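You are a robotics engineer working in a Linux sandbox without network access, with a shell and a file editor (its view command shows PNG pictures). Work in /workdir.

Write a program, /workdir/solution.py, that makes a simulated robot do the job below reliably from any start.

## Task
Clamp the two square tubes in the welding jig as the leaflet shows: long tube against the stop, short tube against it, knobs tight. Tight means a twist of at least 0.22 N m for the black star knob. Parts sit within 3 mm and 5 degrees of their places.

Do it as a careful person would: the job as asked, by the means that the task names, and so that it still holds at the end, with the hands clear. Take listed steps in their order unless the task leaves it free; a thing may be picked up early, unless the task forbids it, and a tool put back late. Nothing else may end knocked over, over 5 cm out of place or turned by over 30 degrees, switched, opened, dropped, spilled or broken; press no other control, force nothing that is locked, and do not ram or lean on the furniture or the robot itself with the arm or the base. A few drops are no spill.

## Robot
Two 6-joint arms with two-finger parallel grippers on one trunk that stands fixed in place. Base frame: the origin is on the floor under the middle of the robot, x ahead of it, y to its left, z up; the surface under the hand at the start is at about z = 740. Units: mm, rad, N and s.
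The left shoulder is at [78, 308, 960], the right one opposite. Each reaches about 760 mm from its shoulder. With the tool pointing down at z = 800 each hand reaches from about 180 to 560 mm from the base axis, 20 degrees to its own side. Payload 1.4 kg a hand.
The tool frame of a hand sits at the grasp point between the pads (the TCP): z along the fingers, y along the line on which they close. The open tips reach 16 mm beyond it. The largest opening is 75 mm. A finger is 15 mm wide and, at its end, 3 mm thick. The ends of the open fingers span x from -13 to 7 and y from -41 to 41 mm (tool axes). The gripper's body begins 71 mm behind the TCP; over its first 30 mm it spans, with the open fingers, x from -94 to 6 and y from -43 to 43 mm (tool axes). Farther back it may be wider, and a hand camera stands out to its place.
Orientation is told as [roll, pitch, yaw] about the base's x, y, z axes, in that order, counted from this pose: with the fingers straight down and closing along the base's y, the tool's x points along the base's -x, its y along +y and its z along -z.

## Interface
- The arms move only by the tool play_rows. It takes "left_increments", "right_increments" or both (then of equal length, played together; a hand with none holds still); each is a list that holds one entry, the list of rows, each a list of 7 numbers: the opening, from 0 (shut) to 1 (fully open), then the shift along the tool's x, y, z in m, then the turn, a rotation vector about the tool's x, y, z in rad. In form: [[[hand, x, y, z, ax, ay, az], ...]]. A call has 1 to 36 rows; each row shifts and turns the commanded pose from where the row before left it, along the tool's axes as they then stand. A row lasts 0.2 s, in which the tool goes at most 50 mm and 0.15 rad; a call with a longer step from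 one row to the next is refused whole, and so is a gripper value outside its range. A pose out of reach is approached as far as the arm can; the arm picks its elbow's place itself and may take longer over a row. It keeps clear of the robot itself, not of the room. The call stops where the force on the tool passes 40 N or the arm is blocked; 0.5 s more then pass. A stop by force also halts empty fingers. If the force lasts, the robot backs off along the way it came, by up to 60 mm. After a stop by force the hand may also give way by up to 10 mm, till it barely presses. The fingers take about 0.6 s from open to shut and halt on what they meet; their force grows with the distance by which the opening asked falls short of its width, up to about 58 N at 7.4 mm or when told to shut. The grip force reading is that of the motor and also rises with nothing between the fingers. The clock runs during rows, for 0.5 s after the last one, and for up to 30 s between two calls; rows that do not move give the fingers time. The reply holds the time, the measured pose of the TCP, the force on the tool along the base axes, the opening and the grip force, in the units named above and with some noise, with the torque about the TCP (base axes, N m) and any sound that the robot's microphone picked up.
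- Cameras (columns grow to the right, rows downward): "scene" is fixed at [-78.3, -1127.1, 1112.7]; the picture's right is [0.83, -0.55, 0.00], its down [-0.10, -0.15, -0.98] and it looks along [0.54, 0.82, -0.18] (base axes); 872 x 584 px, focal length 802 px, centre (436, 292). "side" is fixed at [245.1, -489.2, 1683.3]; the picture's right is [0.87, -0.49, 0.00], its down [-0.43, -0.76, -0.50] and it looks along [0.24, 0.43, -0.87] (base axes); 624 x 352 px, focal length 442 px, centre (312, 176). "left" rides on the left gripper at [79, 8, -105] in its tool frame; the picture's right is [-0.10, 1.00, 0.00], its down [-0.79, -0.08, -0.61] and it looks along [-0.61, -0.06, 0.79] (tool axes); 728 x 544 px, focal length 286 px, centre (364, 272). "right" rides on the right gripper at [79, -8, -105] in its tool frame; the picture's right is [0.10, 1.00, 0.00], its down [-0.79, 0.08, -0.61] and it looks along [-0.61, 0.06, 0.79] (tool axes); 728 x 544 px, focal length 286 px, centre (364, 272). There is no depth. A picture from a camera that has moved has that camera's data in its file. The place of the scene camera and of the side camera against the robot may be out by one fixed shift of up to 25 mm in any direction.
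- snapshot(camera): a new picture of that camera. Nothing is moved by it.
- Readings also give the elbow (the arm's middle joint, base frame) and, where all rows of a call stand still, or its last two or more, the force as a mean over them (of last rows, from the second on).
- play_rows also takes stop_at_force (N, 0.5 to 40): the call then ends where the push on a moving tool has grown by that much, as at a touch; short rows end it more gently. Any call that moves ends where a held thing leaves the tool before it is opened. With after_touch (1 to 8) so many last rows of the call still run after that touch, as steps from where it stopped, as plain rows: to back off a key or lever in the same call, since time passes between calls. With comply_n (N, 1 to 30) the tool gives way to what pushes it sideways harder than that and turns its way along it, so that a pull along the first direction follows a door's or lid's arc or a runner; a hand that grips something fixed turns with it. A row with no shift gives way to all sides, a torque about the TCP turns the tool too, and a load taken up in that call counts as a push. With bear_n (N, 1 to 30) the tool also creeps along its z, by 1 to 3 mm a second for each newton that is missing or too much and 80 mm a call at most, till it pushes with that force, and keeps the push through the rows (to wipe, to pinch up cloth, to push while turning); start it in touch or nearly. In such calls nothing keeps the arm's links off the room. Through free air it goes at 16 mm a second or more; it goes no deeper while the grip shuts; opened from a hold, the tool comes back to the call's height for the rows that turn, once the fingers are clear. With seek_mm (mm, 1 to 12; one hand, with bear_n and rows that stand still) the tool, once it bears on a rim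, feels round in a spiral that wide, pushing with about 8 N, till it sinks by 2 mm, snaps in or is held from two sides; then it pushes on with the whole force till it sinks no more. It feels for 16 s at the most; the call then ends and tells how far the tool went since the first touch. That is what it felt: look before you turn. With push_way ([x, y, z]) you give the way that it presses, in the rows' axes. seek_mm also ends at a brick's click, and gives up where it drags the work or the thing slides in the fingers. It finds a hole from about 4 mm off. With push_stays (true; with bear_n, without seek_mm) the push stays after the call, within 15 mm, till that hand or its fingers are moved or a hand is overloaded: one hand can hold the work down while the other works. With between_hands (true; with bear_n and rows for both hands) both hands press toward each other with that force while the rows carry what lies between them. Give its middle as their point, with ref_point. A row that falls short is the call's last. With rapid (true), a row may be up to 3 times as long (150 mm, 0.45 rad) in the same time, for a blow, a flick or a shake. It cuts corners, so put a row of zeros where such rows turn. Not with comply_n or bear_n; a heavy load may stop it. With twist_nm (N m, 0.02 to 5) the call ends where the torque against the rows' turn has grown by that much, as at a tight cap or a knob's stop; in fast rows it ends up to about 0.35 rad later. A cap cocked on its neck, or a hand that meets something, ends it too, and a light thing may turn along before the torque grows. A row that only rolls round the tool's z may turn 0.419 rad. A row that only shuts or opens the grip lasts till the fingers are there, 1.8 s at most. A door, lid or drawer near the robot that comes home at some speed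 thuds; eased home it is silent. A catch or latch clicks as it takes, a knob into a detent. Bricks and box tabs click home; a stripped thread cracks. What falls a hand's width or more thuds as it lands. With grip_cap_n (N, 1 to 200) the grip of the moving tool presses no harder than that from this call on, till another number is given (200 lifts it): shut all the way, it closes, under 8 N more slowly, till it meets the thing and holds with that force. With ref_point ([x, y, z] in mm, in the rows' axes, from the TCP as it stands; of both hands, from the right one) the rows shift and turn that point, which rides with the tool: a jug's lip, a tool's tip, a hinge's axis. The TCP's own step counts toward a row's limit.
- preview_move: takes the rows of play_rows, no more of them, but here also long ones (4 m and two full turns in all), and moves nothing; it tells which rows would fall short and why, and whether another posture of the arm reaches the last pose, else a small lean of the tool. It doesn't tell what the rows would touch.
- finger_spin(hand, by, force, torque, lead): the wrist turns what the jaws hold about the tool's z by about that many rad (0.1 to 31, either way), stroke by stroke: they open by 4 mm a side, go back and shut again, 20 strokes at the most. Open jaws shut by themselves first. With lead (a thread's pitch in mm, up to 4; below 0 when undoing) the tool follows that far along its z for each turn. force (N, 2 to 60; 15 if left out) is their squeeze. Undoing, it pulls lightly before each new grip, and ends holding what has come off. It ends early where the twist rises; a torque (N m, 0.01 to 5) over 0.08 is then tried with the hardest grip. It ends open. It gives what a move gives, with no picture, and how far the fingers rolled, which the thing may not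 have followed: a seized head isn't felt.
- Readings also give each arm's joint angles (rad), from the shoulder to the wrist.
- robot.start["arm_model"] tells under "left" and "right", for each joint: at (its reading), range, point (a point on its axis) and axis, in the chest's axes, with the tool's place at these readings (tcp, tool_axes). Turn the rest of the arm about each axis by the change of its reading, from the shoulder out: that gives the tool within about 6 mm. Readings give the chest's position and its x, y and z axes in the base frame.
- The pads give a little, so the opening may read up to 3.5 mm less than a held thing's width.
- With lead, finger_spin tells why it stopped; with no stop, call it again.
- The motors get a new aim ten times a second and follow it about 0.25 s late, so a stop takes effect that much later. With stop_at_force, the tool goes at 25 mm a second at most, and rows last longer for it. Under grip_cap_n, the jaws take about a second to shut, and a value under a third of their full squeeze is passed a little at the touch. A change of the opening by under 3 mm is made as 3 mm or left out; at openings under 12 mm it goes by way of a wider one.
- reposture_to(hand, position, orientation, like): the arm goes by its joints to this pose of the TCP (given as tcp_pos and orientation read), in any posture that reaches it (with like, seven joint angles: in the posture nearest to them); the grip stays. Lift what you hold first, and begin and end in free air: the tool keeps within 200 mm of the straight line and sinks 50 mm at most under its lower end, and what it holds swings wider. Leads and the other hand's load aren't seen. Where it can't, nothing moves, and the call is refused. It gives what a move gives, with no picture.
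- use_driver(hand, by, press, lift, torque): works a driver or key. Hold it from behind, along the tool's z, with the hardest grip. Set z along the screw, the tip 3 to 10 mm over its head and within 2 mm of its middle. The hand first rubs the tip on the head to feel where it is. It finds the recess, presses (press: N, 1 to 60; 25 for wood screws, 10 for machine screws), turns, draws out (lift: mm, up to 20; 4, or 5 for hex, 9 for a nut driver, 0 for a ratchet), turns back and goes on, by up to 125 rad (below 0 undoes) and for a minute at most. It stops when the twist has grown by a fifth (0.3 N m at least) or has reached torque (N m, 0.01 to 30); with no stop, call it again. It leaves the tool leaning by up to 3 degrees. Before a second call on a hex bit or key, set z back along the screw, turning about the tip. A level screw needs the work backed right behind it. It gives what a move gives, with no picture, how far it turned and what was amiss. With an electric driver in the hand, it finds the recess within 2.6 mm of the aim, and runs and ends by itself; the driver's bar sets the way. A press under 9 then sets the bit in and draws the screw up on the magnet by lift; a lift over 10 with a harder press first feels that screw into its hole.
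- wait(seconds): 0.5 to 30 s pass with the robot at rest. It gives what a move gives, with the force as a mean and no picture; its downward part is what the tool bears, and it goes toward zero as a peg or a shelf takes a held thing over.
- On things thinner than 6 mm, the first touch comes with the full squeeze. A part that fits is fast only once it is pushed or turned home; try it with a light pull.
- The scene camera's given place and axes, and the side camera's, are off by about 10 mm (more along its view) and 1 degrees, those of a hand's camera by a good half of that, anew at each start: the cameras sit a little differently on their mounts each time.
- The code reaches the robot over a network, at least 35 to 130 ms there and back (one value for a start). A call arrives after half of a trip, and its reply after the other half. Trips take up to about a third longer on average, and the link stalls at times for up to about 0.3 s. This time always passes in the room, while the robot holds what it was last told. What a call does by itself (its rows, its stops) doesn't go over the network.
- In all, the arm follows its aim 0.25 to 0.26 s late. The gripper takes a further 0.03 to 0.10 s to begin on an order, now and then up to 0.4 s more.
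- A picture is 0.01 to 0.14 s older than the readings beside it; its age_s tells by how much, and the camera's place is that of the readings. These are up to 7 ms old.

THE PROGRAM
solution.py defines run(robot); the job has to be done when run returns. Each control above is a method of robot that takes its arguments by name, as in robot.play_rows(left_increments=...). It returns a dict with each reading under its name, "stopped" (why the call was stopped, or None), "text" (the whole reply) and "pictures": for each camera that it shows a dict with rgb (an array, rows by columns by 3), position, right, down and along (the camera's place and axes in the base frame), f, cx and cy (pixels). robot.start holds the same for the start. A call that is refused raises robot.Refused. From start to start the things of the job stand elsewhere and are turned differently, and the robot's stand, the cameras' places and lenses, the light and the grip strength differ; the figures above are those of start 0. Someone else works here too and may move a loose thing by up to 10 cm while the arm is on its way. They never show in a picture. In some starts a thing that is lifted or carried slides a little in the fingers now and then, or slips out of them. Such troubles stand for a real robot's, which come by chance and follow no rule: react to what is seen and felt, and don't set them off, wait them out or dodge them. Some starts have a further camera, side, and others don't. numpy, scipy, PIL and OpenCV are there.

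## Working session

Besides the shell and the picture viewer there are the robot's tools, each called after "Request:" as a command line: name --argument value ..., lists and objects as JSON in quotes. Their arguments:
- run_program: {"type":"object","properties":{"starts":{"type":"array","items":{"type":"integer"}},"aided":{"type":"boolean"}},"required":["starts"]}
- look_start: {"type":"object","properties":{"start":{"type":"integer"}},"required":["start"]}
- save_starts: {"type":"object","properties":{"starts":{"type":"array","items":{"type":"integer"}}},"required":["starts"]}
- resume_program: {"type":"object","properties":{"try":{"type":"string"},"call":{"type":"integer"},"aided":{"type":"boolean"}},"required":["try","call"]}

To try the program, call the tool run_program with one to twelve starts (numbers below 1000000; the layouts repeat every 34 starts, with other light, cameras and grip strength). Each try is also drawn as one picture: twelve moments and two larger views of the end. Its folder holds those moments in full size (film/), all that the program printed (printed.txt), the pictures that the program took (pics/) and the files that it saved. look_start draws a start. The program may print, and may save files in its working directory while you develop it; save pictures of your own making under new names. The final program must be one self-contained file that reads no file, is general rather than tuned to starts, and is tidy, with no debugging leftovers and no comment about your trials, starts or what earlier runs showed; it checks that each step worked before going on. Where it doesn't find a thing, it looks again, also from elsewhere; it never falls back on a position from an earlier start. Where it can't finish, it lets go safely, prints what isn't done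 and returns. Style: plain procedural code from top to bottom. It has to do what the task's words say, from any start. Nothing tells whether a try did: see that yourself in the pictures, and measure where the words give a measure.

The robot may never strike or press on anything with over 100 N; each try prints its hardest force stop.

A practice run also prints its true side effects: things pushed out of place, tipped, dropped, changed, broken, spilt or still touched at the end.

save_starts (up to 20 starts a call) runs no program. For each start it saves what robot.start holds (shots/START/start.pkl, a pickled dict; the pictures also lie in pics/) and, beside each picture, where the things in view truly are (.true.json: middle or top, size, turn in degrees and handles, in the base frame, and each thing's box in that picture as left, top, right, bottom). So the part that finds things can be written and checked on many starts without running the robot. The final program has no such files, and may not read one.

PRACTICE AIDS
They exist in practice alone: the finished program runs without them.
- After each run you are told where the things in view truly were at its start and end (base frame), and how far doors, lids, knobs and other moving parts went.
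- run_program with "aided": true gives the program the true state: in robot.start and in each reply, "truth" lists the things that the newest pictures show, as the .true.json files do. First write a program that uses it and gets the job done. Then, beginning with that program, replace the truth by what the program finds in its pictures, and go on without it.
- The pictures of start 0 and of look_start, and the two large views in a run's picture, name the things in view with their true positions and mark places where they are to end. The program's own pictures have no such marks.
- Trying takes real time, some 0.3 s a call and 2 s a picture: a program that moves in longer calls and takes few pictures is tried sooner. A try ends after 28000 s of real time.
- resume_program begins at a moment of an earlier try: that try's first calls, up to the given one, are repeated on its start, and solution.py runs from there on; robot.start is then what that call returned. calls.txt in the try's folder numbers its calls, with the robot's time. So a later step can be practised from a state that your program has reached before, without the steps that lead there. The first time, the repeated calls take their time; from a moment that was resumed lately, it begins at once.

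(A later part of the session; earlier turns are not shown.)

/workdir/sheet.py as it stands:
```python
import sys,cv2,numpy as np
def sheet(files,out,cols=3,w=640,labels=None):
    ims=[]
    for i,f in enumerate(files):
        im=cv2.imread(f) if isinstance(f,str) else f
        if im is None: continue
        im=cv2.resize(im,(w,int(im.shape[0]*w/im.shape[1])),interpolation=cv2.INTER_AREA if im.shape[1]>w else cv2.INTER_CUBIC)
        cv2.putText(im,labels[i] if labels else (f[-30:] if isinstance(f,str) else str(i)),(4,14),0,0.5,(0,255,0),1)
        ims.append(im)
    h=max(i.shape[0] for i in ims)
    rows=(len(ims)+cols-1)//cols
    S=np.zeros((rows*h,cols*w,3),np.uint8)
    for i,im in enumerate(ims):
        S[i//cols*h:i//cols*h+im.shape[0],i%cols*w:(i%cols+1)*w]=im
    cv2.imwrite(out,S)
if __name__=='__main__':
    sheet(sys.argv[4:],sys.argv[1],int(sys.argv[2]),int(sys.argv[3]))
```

View /workdir/v/a.png

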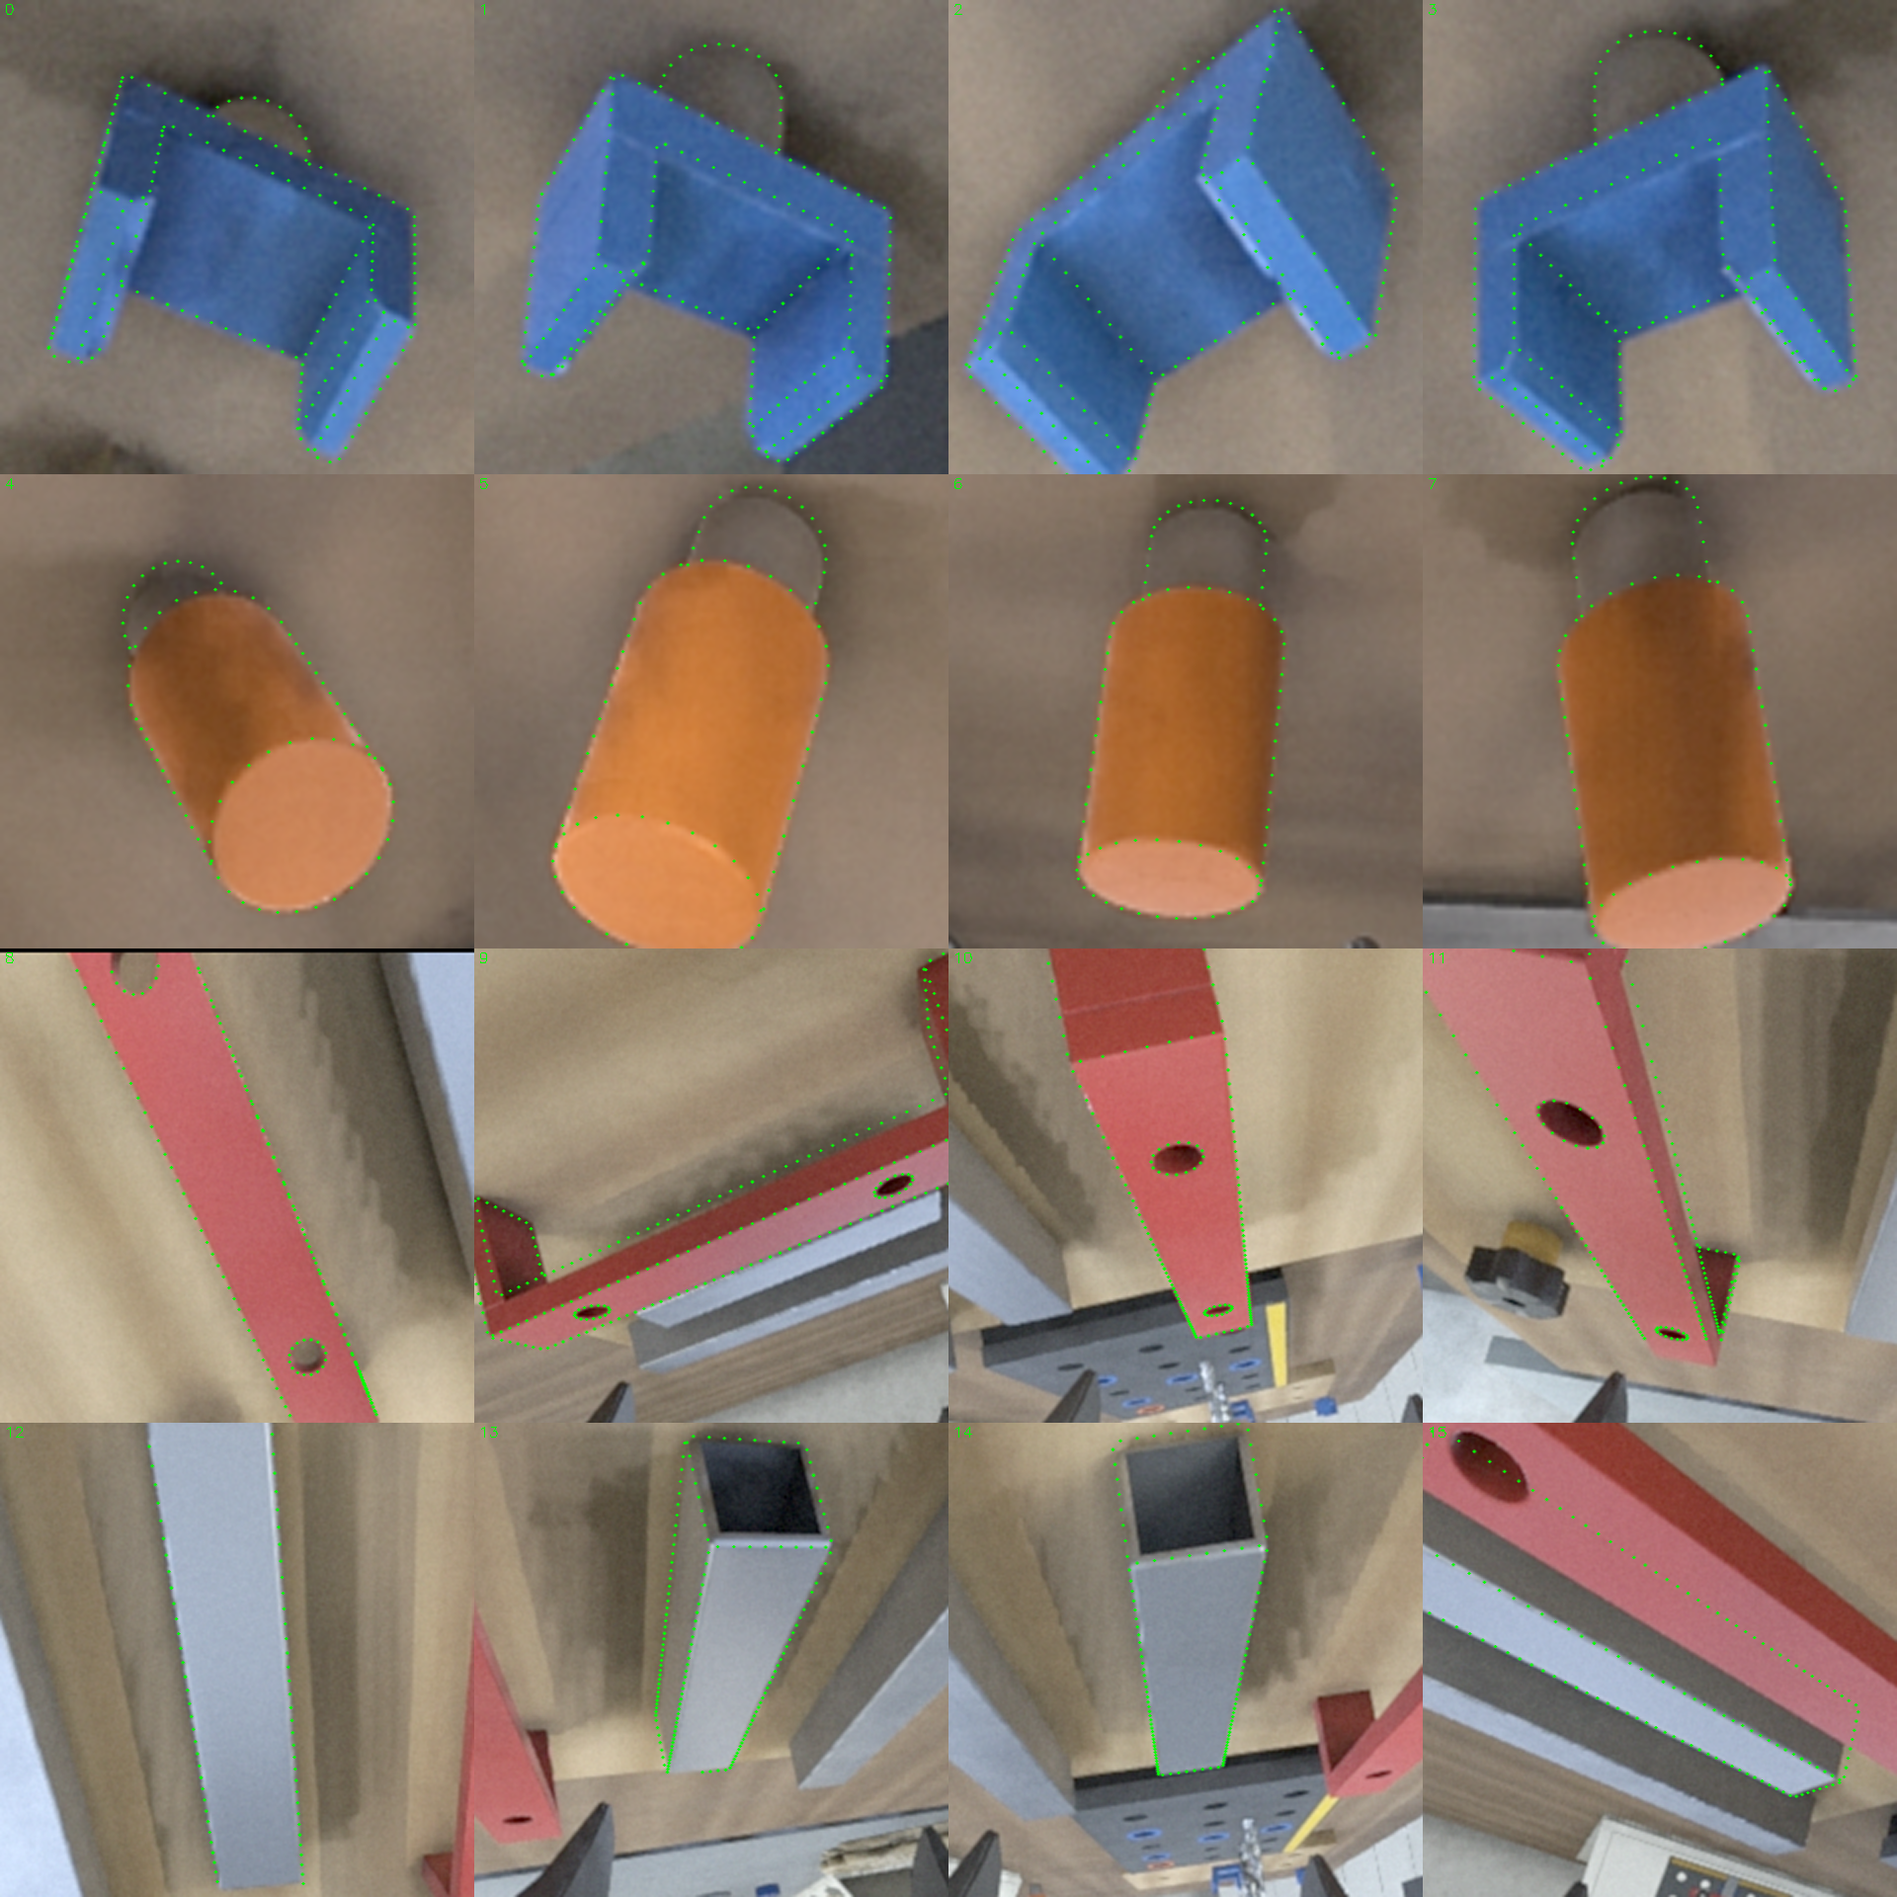

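```bash
cd /workdir; ls; ls src runs; cat src/a_geom.py
```

```text
a1.py
a10.py
a11.py
a2.py
a3.py
a4.py
a5.py
a6.py
a7.py
a8.py
a9.py
b1.py
base.py
cal.pkl
dev.py
geo.pkl
mean_left.npy
mean_right.npy
pics
runs
sheet.py
shots
solution.py
src
start0
truth.py
v
runs:
002_start1
004_start8
005_start18
005_start3
005_start8
006_start3
007_start3

src:
a_geom.py
c_fit.py
"""Clamp two square tubes in the welding jig, in the order of the leaflet.

All poses are 4x4 matrices in millimetres in the jig's frame: the origin is the middle of
the plate's top, x points away from the yellow stripe and z up. Each arm calibrates itself
against the plate's hole pattern. Parts are found by fitting their edges in the pictures of
the hand cameras, and are regripped or passed on where one grip can't take them to their place.
"""
import itertools
from types import SimpleNamespace as Record

import cv2
import numpy as np
from scipy.spatial import ConvexHull
from scipy.spatial.transform import Rotation

PI = np.pi
DEG = PI / 180
X, Y, Z = np.eye(3)
HANDS = ("left", "right")
BENCH = -26.0
SLAB = 18.0


class Trouble(Exception):
    """A step did not work out."""


# ---------------------------------------------------------------- geometry

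def turn(axis, angle):
    return cv2.Rodrigues(np.asarray(axis, float) * angle)[0]


def frame(place=(0, 0, 0), axes=None):
    pose = np.eye(4)
    pose[:3, 3] = place
    if axes is not None:
        pose[:3, :3] = axes
    return pose


def spun(axis, angle, place=(0, 0, 0)):
    return frame(place, turn(axis, angle))


def inverse(pose):
    return frame(-pose[:3, :3].T @ pose[:3, 3], pose[:3, :3].T)


def carry(pose, points):
    return np.asarray(points, float) @ pose[:3, :3].T + pose[:3, 3]


def unit(vectors):
    return vectors / np.maximum(np.linalg.norm(vectors, axis=-1, keepdims=True), 1e-9)


def size(vector):
    return float(np.linalg.norm(vector))


def rotation_vector(axes):
    return Rotation.from_matrix(axes).as_rotvec()


def shifted(pose, shift):
    return frame(pose[:3, 3] + shift, pose[:3, :3])


def nudged(pose, change, pivot):
    """The pose shifted by change[:3] and turned by change[3:] about the pivot."""
    axes = turn(change[3:], 1)
    return frame(pivot + change[:3] - axes @ pivot, axes) @ pose


def difference(pose, origin, pivot):
    """The change that takes origin to pose, for a pivot in their own frame."""
    return np.r_[carry(pose, pivot) - carry(origin, pivot),
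                 rotation_vector(pose[:3, :3] @ origin[:3, :3].T)]


def slope(pose):
    return float(np.arccos(np.clip(pose[2, 2], -1, 1)))


def heading(pose):
    return float(np.arctan2(pose[1, 0], pose[0, 0]))


# ---------------------------------------------------------------- shapes

def circle(radius, z, middle=(0, 0), count=28):
    angles = np.arange(count) * 2 * PI / count
    return np.c_[middle[0] + radius * np.cos(angles), middle[1] + radius * np.sin(angles),
                 np.full(count, float(z))]


def rectangle(x0, x1, y0, y1, z):
    return np.array([[x0, y0, z], [x1, y0, z], [x1, y1, z], [x0, y1, z]], float)


def edge_points(start, end, first, second, step):
    """Points along an edge: place, direction, and the normals of the two faces."""
    count = max(1, round(size(end - start) / step))
    places = start + np.outer((np.arange(count) + 0.5) / count, end - start)
    return np.c_[places, np.tile(np.r_[unit(end - start), first, second], (count, 1))]


def marking(outline, normal, step=2.5):
    ends = np.roll(outline, -1, 0)
    return np.vstack([edge_points(a, b, normal, normal, step) for a, b in zip(outline, ends)])


def loft_edges(low, high, step=2.5):
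    """Edges of the body between two outlines that run anticlockwise about low -> high."""
    up = unit(high.mean(0) - low.mean(0))
    next_low, next_high = np.roll(low, -1, 0), np.roll(high, -1, 0)
    sides = unit(np.cross(next_low - low, high - low))
    edges = []
    for i, side in enumerate(sides):
        edges += [edge_points(low[i], next_low[i], -up, side, step),
                  edge_points(high[i], next_high[i], up, side, step),
                  edge_points(low[i], high[i], sides[i - 1], side, step)]
    return np.vstack(edges)


def solid(corners):
    """A convex body: its corners and the planes that bound it."""
    hull = ConvexHull(corners)
    planes = np.unique(hull.equations.round(4), axis=0)
    return Record(corners=hull.points[hull.vertices], planes=planes)


def block(x0, x1, y0, y1, z0, z1):
    return solid(np.vstack([rectangle(x0, x1, y0, y1, z0), rectangle(x0, x1, y0, y1, z1)]))


def shape(lofts, marks=(), solids=None, step=2.5):
    """A rigid thing made of lofts; solids stand in for them where they aren't convex."""
    edges = np.vstack([loft_edges(low, high, step) for low, high in lofts] + list(marks))
    bend = np.sum(edges[:, 6:9] * edges[:, 9:12], axis=1)
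    solids = solids or [solid(np.vstack(loft)) for loft in lofts]
    corners = np.vstack([body.corners for body in solids])
    return Record(edges=edges, sharp=(bend < 0.85) | (bend > 0.99999), solids=solids,
                  corners=corners, middle=(corners.min(0) + corners.max(0)) / 2)


def profile(points, x):
    return np.array([[x, y, z] for y, z in points], float)


def cradle_shape():
    wall = [(13.3, 6), (13.3, 21), (15.5, 24), (19, 24), (19, 0)]
    outline = [(y, z) for y, z in wall[::-1]] + [(-y, z) for y, z in wall]
    pin = (circle(7.8, -16), circle(7.8, 0))
    solids = [block(-11, 11, -19, 19, 0, 6), solid(np.vstack(pin))]
    solids += [solid([[x, side * y, z] for y, z in wall + [(13.3, 0)] for x in (-11, 11)])
               for side in (-1, 1)]
    return shape([(profile(outline, -11), profile(outline, 11)), pin], solids=solids, step=2)


def stop_shape():
    return shape([(circle(11.5, 0), circle(11.5, 34)), (circle(7.8, -16), circle(7.8, 0))])


def knob_shape():
    angles = np.arange(42) * 2 * PI / 42
    radii = 16.2 + 1.4 * np.cos(7 * angles)
    star = np.c_[radii * np.cos(angles), radii * np.sin(angles), np.zeros(42)]
    hub = (circle(10, 0), circle(10, 12))
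    solids = [solid(np.vstack(hub)), solid(np.vstack([circle(15, 12), circle(15, 28)]))]
    marks = [marking(circle(4.1, 28, count=12), Z), marking(circle(4.8, 0, count=12), -Z),
             marking(circle(14.8, 28), Z)]
    knob = shape([(star + 12.5 * Z, star + 26.5 * Z), hub], marks, solids)
    knob.corners = np.vstack([knob.corners, star[::6] + 12.5 * Z, star[::6] + 26.5 * Z])
    return knob


def tube_shape(length):
    square = [(-12.5, -12.5), (12.5, -12.5), (12.5, 12.5), (-12.5, 12.5)]
    return shape([(profile(square, -length / 2), profile(square, length / 2))], step=3)


def bridge_shape():
    outline = [(-72, 0), (-66, 0), (-66, 31), (66, 31), (66, 0), (72, 0), (72, 41), (-72, 41)]
    solids = [block(-11, 11, -72, 72, 31, 41), block(-11, 11, -72, -66, 0, 31),
              block(-11, 11, 66, 72, 0, 31)]
    marks = [marking(circle(5, z, (0, y), 16), normal, 2)
             for y in (-45, 45) for z, normal in ((41, Z), (31, -Z))]
    return shape([(profile(outline, -11), profile(outline, 11))], marks, solids, step=3)


def slab_shape(depth, width):
    return shape([(rectangle(-depth / 2, depth / 2, -width / 2, width / 2, 0),
                   rectangle(-depth / 2, depth / 2, -width / 2, width / 2, SLAB))], step=8)


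HOLES = np.array([[x, y, 0.0] for x in (-50, 0, 50) for y in (-100, -50, 0, 50, 100)])
RINGS = [(50, 50), (50, -50), (0, 0), (-50, 0), (50, 100)]
STUDS = [(-25, 45), (-25, -45)]
STUD_TOP = 55.0


def plate_shape():
    slab = (rectangle(-85, 85, -135, 135, -12), rectangle(-85, 85, -135, 135, 0))
    marks = [marking(circle(8.15, 0, hole, 16), Z) for hole in HOLES]
    marks += [marking(circle(12.6, 0, ring, 16), Z, 5) for ring in RINGS]
    marks.append(marking(rectangle(-82.4, -71.9, -131, 131, 0), Z, 6))
    solids = [block(-85, 85, -135, 135, BENCH, 0)]
    solids += [solid(np.vstack([circle(4.6, z, stud, 8) for z in (0, STUD_TOP)])) for stud in STUDS]
    plate = shape([slab], marks, solids, step=8)
    on_top = plate.edges[:, 2] > -0.1
    plate.edges, plate.sharp = plate.edges[on_top], plate.sharp[on_top]
    return plate


SHAPES = {"plate": plate_shape(), "board": slab_shape(280, 240), "rack": slab_shape(240, 160),
          "cradle": cradle_shape(), "stop": stop_shape(), "knob": knob_shape(),
          "long tube": tube_shape(200), "short tube": tube_shape(120), "bridge": bridge_shape()}

# Sections of a finger: z, x of its far edge, and its thickness.
FINGER = [(16, -8, 3), (-10, -30, 12), (-30, -50, 27), (-44, -78, 45), (-52, -94, 47), (-71, -94, 47)]


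def hand_solids(width):
    """Fingers and body of a gripper in its tool frame."""
    solids = [block(-94, 7, -52, 52, -101, -64)]
    for side in (-1, 1):
        inner = side * width / 2
        sections = [rectangle(far, 6, inner, inner + side * thick, z) for z, far, thick in FINGER]
        solids += [solid(np.vstack(pair)) for pair in zip(sections, sections[1:])]
    return solids
```

```bash
cd /workdir; cat src/c_fit.py; cat dev.py; cat b1.py
```

```text
# ---------------------------------------------------------------- fitting edges

def project(view, points):
    """Pixels and depths of points."""
    local = (points - view.camera[:3, 3]) @ view.camera[:3, :3]
    depth = np.maximum(local[..., 2], 1e-3)
    return local[..., :2] / depth[..., None] * view.focal + view.centre, depth


def rays(view, pixels):
    pixels = np.asarray(pixels, float)
    local = np.concatenate([(pixels - view.centre) / view.focal, np.ones(pixels.shape[:-1] + (1,))], -1)
    return local @ view.camera[:3, :3].T


def on_level(view, pixels, z):
    """Where the rays of pixels meet a level plane."""
    along, eye = rays(view, pixels), view.camera[:3, 3]
    return eye + along * ((z - eye[2]) / np.minimum(along[..., 2:], -1e-3))


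def sample(image, pixels):
    pixels = pixels.astype(np.float32)
    return cv2.remap(image, pixels[..., 0], pixels[..., 1], cv2.INTER_LINEAR, borderMode=cv2.BORDER_REPLICATE)


def hidden(points, eye, solids, margin):
    """Which points the solids, grown by the margin, hide from the eye."""
    covered = np.zeros(len(points), bool)
    for body in solids:
        outside = points @ body.planes[:, :3].T + body.planes[:, 3] - margin
        rate = (eye - points) @ body.planes[:, :3].T
        crossing = -outside / np.where(np.abs(rate) < 1e-9, 1e-9, rate)
        enter = np.where(rate < 0, crossing, 0).max(1)
        leave = np.where(rate >= 0, crossing, 1).min(1)
        covered |= np.minimum(leave, 1) > np.maximum(enter, 0)
    return covered


def in_sight(view, points, others):
    """Which points lie in the picture, behind neither the hand nor other things."""
    pixels, depth = project(view, points)
    height, width = view.hand_depth.shape
    seen = (depth > 20) & np.all((pixels > 4) & (pixels < [width - 5, height - 5]), axis=1)
    columns, rows = np.clip(pixels.round(), 0, [width - 1, height - 1]).astype(int).T
    seen &= view.hand_depth[rows, columns] > 1e3
    for thing in others:
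        into = inverse(thing.pose)
        solids = SHAPES[thing.kind].solids
        seen[seen] = ~hidden(carry(into, points[seen]), carry(into, view.camera[:3, 3]), solids, thing.halo)
    return seen


def visible_edges(view, model, pose, others):
    eye = carry(inverse(pose), view.camera[:3, 3])
    sight = eye - model.edges[:, :3]
    first = np.sum(sight * model.edges[:, 6:9], axis=1) > 0
    second = np.sum(sight * model.edges[:, 9:12], axis=1) > 0
    edges = model.edges[(first != second) | (first & model.sharp)]
    edges = edges[~hidden(edges[:, :3], eye, model.solids, -0.2)]
    return edges[in_sight(view, carry(pose, edges[:, :3]), others)]


def find_edges(view, pixels, across, spread):
    """Along each line, the offset of the likeliest edge and how clear that edge is."""
    reach = int(np.ceil(2.5 * spread)) + 2
    offsets = np.arange(-reach, reach + 0.1, 0.5)
    lines = pixels[:, None] + offsets[:, None] * across[:, None]
    along = across[:, None, ::-1] * [1, -1]
    colours = sample(view.image, lines + 0.8 * along) + sample(view.image, lines - 0.8 * along)
    change = (colours[:, 3:] - colours[:, :-3]) / (colours[:, 3:] + colours[:, :-3] + 100).mean(2, keepdims=True) ** 0.5
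    grey = change.mean(2)
    strength = np.sqrt(grey ** 2 + 2 * ((change - grey[..., None]) ** 2).sum(2))
    before, here, after = strength[:, :-2], strength[:, 1:-1], strength[:, 2:]
    places = offsets[2:-3] + 0.25 + 0.25 * (after - before) / np.maximum(2 * here - before - after, 1e-6)
    clarity = np.where((here >= before) & (here > after), here ** 2 / (here ** 2 + 0.4), 0)
    best = np.argmax(clarity * here ** 0.3 * np.exp(-0.5 * np.minimum((places / spread) ** 2, 50)), axis=1)
    rows = np.arange(len(pixels))
    clarity = clarity[rows, best]
    return np.where(clarity > 0, places[rows, best], 0), clarity


def edge_equations(view, edges, pose, pivot, spread):
    """Offsets of the picture's edges from the model's, and their rates with a nudge."""
    points = carry(pose, edges[:, :3])
    pixels, depth = project(view, points)
    along = unit(project(view, points + 0.1 * edges[:, 3:6] @ pose[:3, :3].T)[0] - pixels)
    across = along[:, ::-1] * [1, -1]
    offsets, clarity = find_edges(view, pixels, across, spread)
    radial = np.sum(across * (pixels - view.centre), axis=1)
    pull = np.c_[across * view.focal, -radial] / depth[:, None] @ view.camera[:3, :3].T
    return np.c_[pull, np.cross(points - pivot, pull)], offsets, clarity


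def leeway(shift, angle, axes=np.eye(3)):
    """The weight of a guess that holds to so many mm and degrees along the given axes."""
    spreads = np.r_[np.broadcast_to(shift, 3), np.broadcast_to(angle, 3) * DEG]
    basis = np.kron(np.eye(2), axes)
    return basis @ np.diag(spreads ** -2.0) @ basis.T


def fit_pose(views, model, guess, prior, others=(), spreads=(4, 3, 2, 1.5, 1, 1)):
    """Move the model from the guess onto the edges in the views."""
    pose, score, count, weight = guess, 0.0, 0, np.zeros((6, 6))
    for step, spread in enumerate(spreads):
        pivot = carry(pose, model.middle)
        if step % 3 == 0:
            seen = [(view, visible_edges(view, model, pose, others)) for view in views]
        parts = [edge_equations(view, edges, pose, pivot, spread) for view, edges in seen if len(edges)]
        if not parts:
            break
        rates, offsets, clarity = map(np.concatenate, zip(*parts))
        drift = difference(pose, guess, model.middle)
        change = np.zeros(6)
        for _ in range(3):
            misfit = offsets - rates @ change
            trust = 0.3 * clarity / (1 + (misfit / spread) ** 2) ** 2
            weight = (rates.T * trust) @ rates
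            change = np.linalg.solve(weight + prior, (rates.T * trust) @ offsets - prior @ drift)
        pose = nudged(pose, change, pivot)
        score, count = float(np.mean(clarity * np.exp(-0.5 * misfit ** 2))), len(offsets)
    return Record(pose=pose, score=score, count=count, weight=weight)


import glob,pickle,sys,os
def load(names=None):
    ns={}
    for f in sorted(glob.glob('/workdir/src/*.py')):
        if names is None or os.path.basename(f)[0] in names: exec(compile(open(f).read(),f,'exec'),ns)
    return ns
def overlay(ns,view,items,half=None,centre=None,k=4,gamma=.7,others=()):
    import numpy as np,cv2
    im=np.clip(255*(np.maximum(view.image[...,::-1],0)/255.)**gamma,0,255).astype(np.uint8)
    o=np.zeros(2)
    if half:
        c=ns['project'](view,np.array([centre]))[0][0].round().astype(int);c=np.clip(c,-half,[728+half,544+half]);o=c-half
        im=cv2.warpAffine(im,np.float32([[1,0,-o[0]],[0,1,-o[1]]]),(2*half,2*half))
    im=cv2.resize(im,None,fx=k,fy=k,interpolation=cv2.INTER_CUBIC)
    for model,pose in items:
        e=ns['visible_edges'](view,model,pose,others)
        for u in ns['project'](view,ns['carry'](pose,e[:,:3]))[0]:
            cv2.circle(im,tuple((((u-o+.5)*k-.5)*4).round().astype(int).tolist()),4 if k>=2 else 2,(0,255,0),-1,cv2.LINE_AA,2)
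    return im
from dev import *
from sheet import sheet
ns=load('ac');globals().update(ns)
np.set_printoptions(suppress=True,precision=2,linewidth=200)
V=pickle.load(open('geo.pkl','rb'))
def mkview(e):
    C=e['D'].copy();C[:3,3]-=[440,30,764]
    hd=np.full((544,728),1e4,np.float32);hd[235:]=0
    return Record(camera=C,focal=285.9,centre=np.array([363.5,271.5]),image=e['rgb'].astype(np.float32),hand_depth=hd)
G={'cradle':('cradle[256',frame([256-440,-108,-10],turn(Z,110*DEG))),'stop':('stop',frame([225,272,-10])),
'knob':('knob[315',frame([315-440,-362,-8],turn(Z,-104*DEG))),'bridge':('bridge',frame([387-440,-286,-8],turn(Z,-2*DEG))),'short tube':('short',frame([11,-289,4.5],turn(Z,-92*DEG)))}
if __name__=='__main__':
  ims=[]
  for k,(tag,g) in G.items():
    vs=[mkview(e) for e in V if tag in e['tag']]
    f=max((fit_pose(vs,SHAPES[k],g@spun(Z,a),leeway(5,5)) for a in ([0,.3,.6] if k=='knob' else [0])),key=lambda f:f.score)
    print(k,f.score,f.count,difference(f.pose,g,np.zeros(3))*[1,1,1,57,57,57])
    for v in vs[:4]:
        f1=fit_pose([v],SHAPES[k],f.pose,leeway(.6,.3));print('   ',f1.score,difference(f1.pose,f.pose,np.zeros(3))*[1,1,1,57,57,57])
        ims.append(overlay(ns,v,[(SHAPES[k],f1.pose)],60 if k in('cradle','stop','knob') else 120,carry(f.pose,SHAPES[k].middle),4 if k in('cradle','stop','knob') else 2))
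  sheet(ims[:16],'v/a.png',4,480)
```

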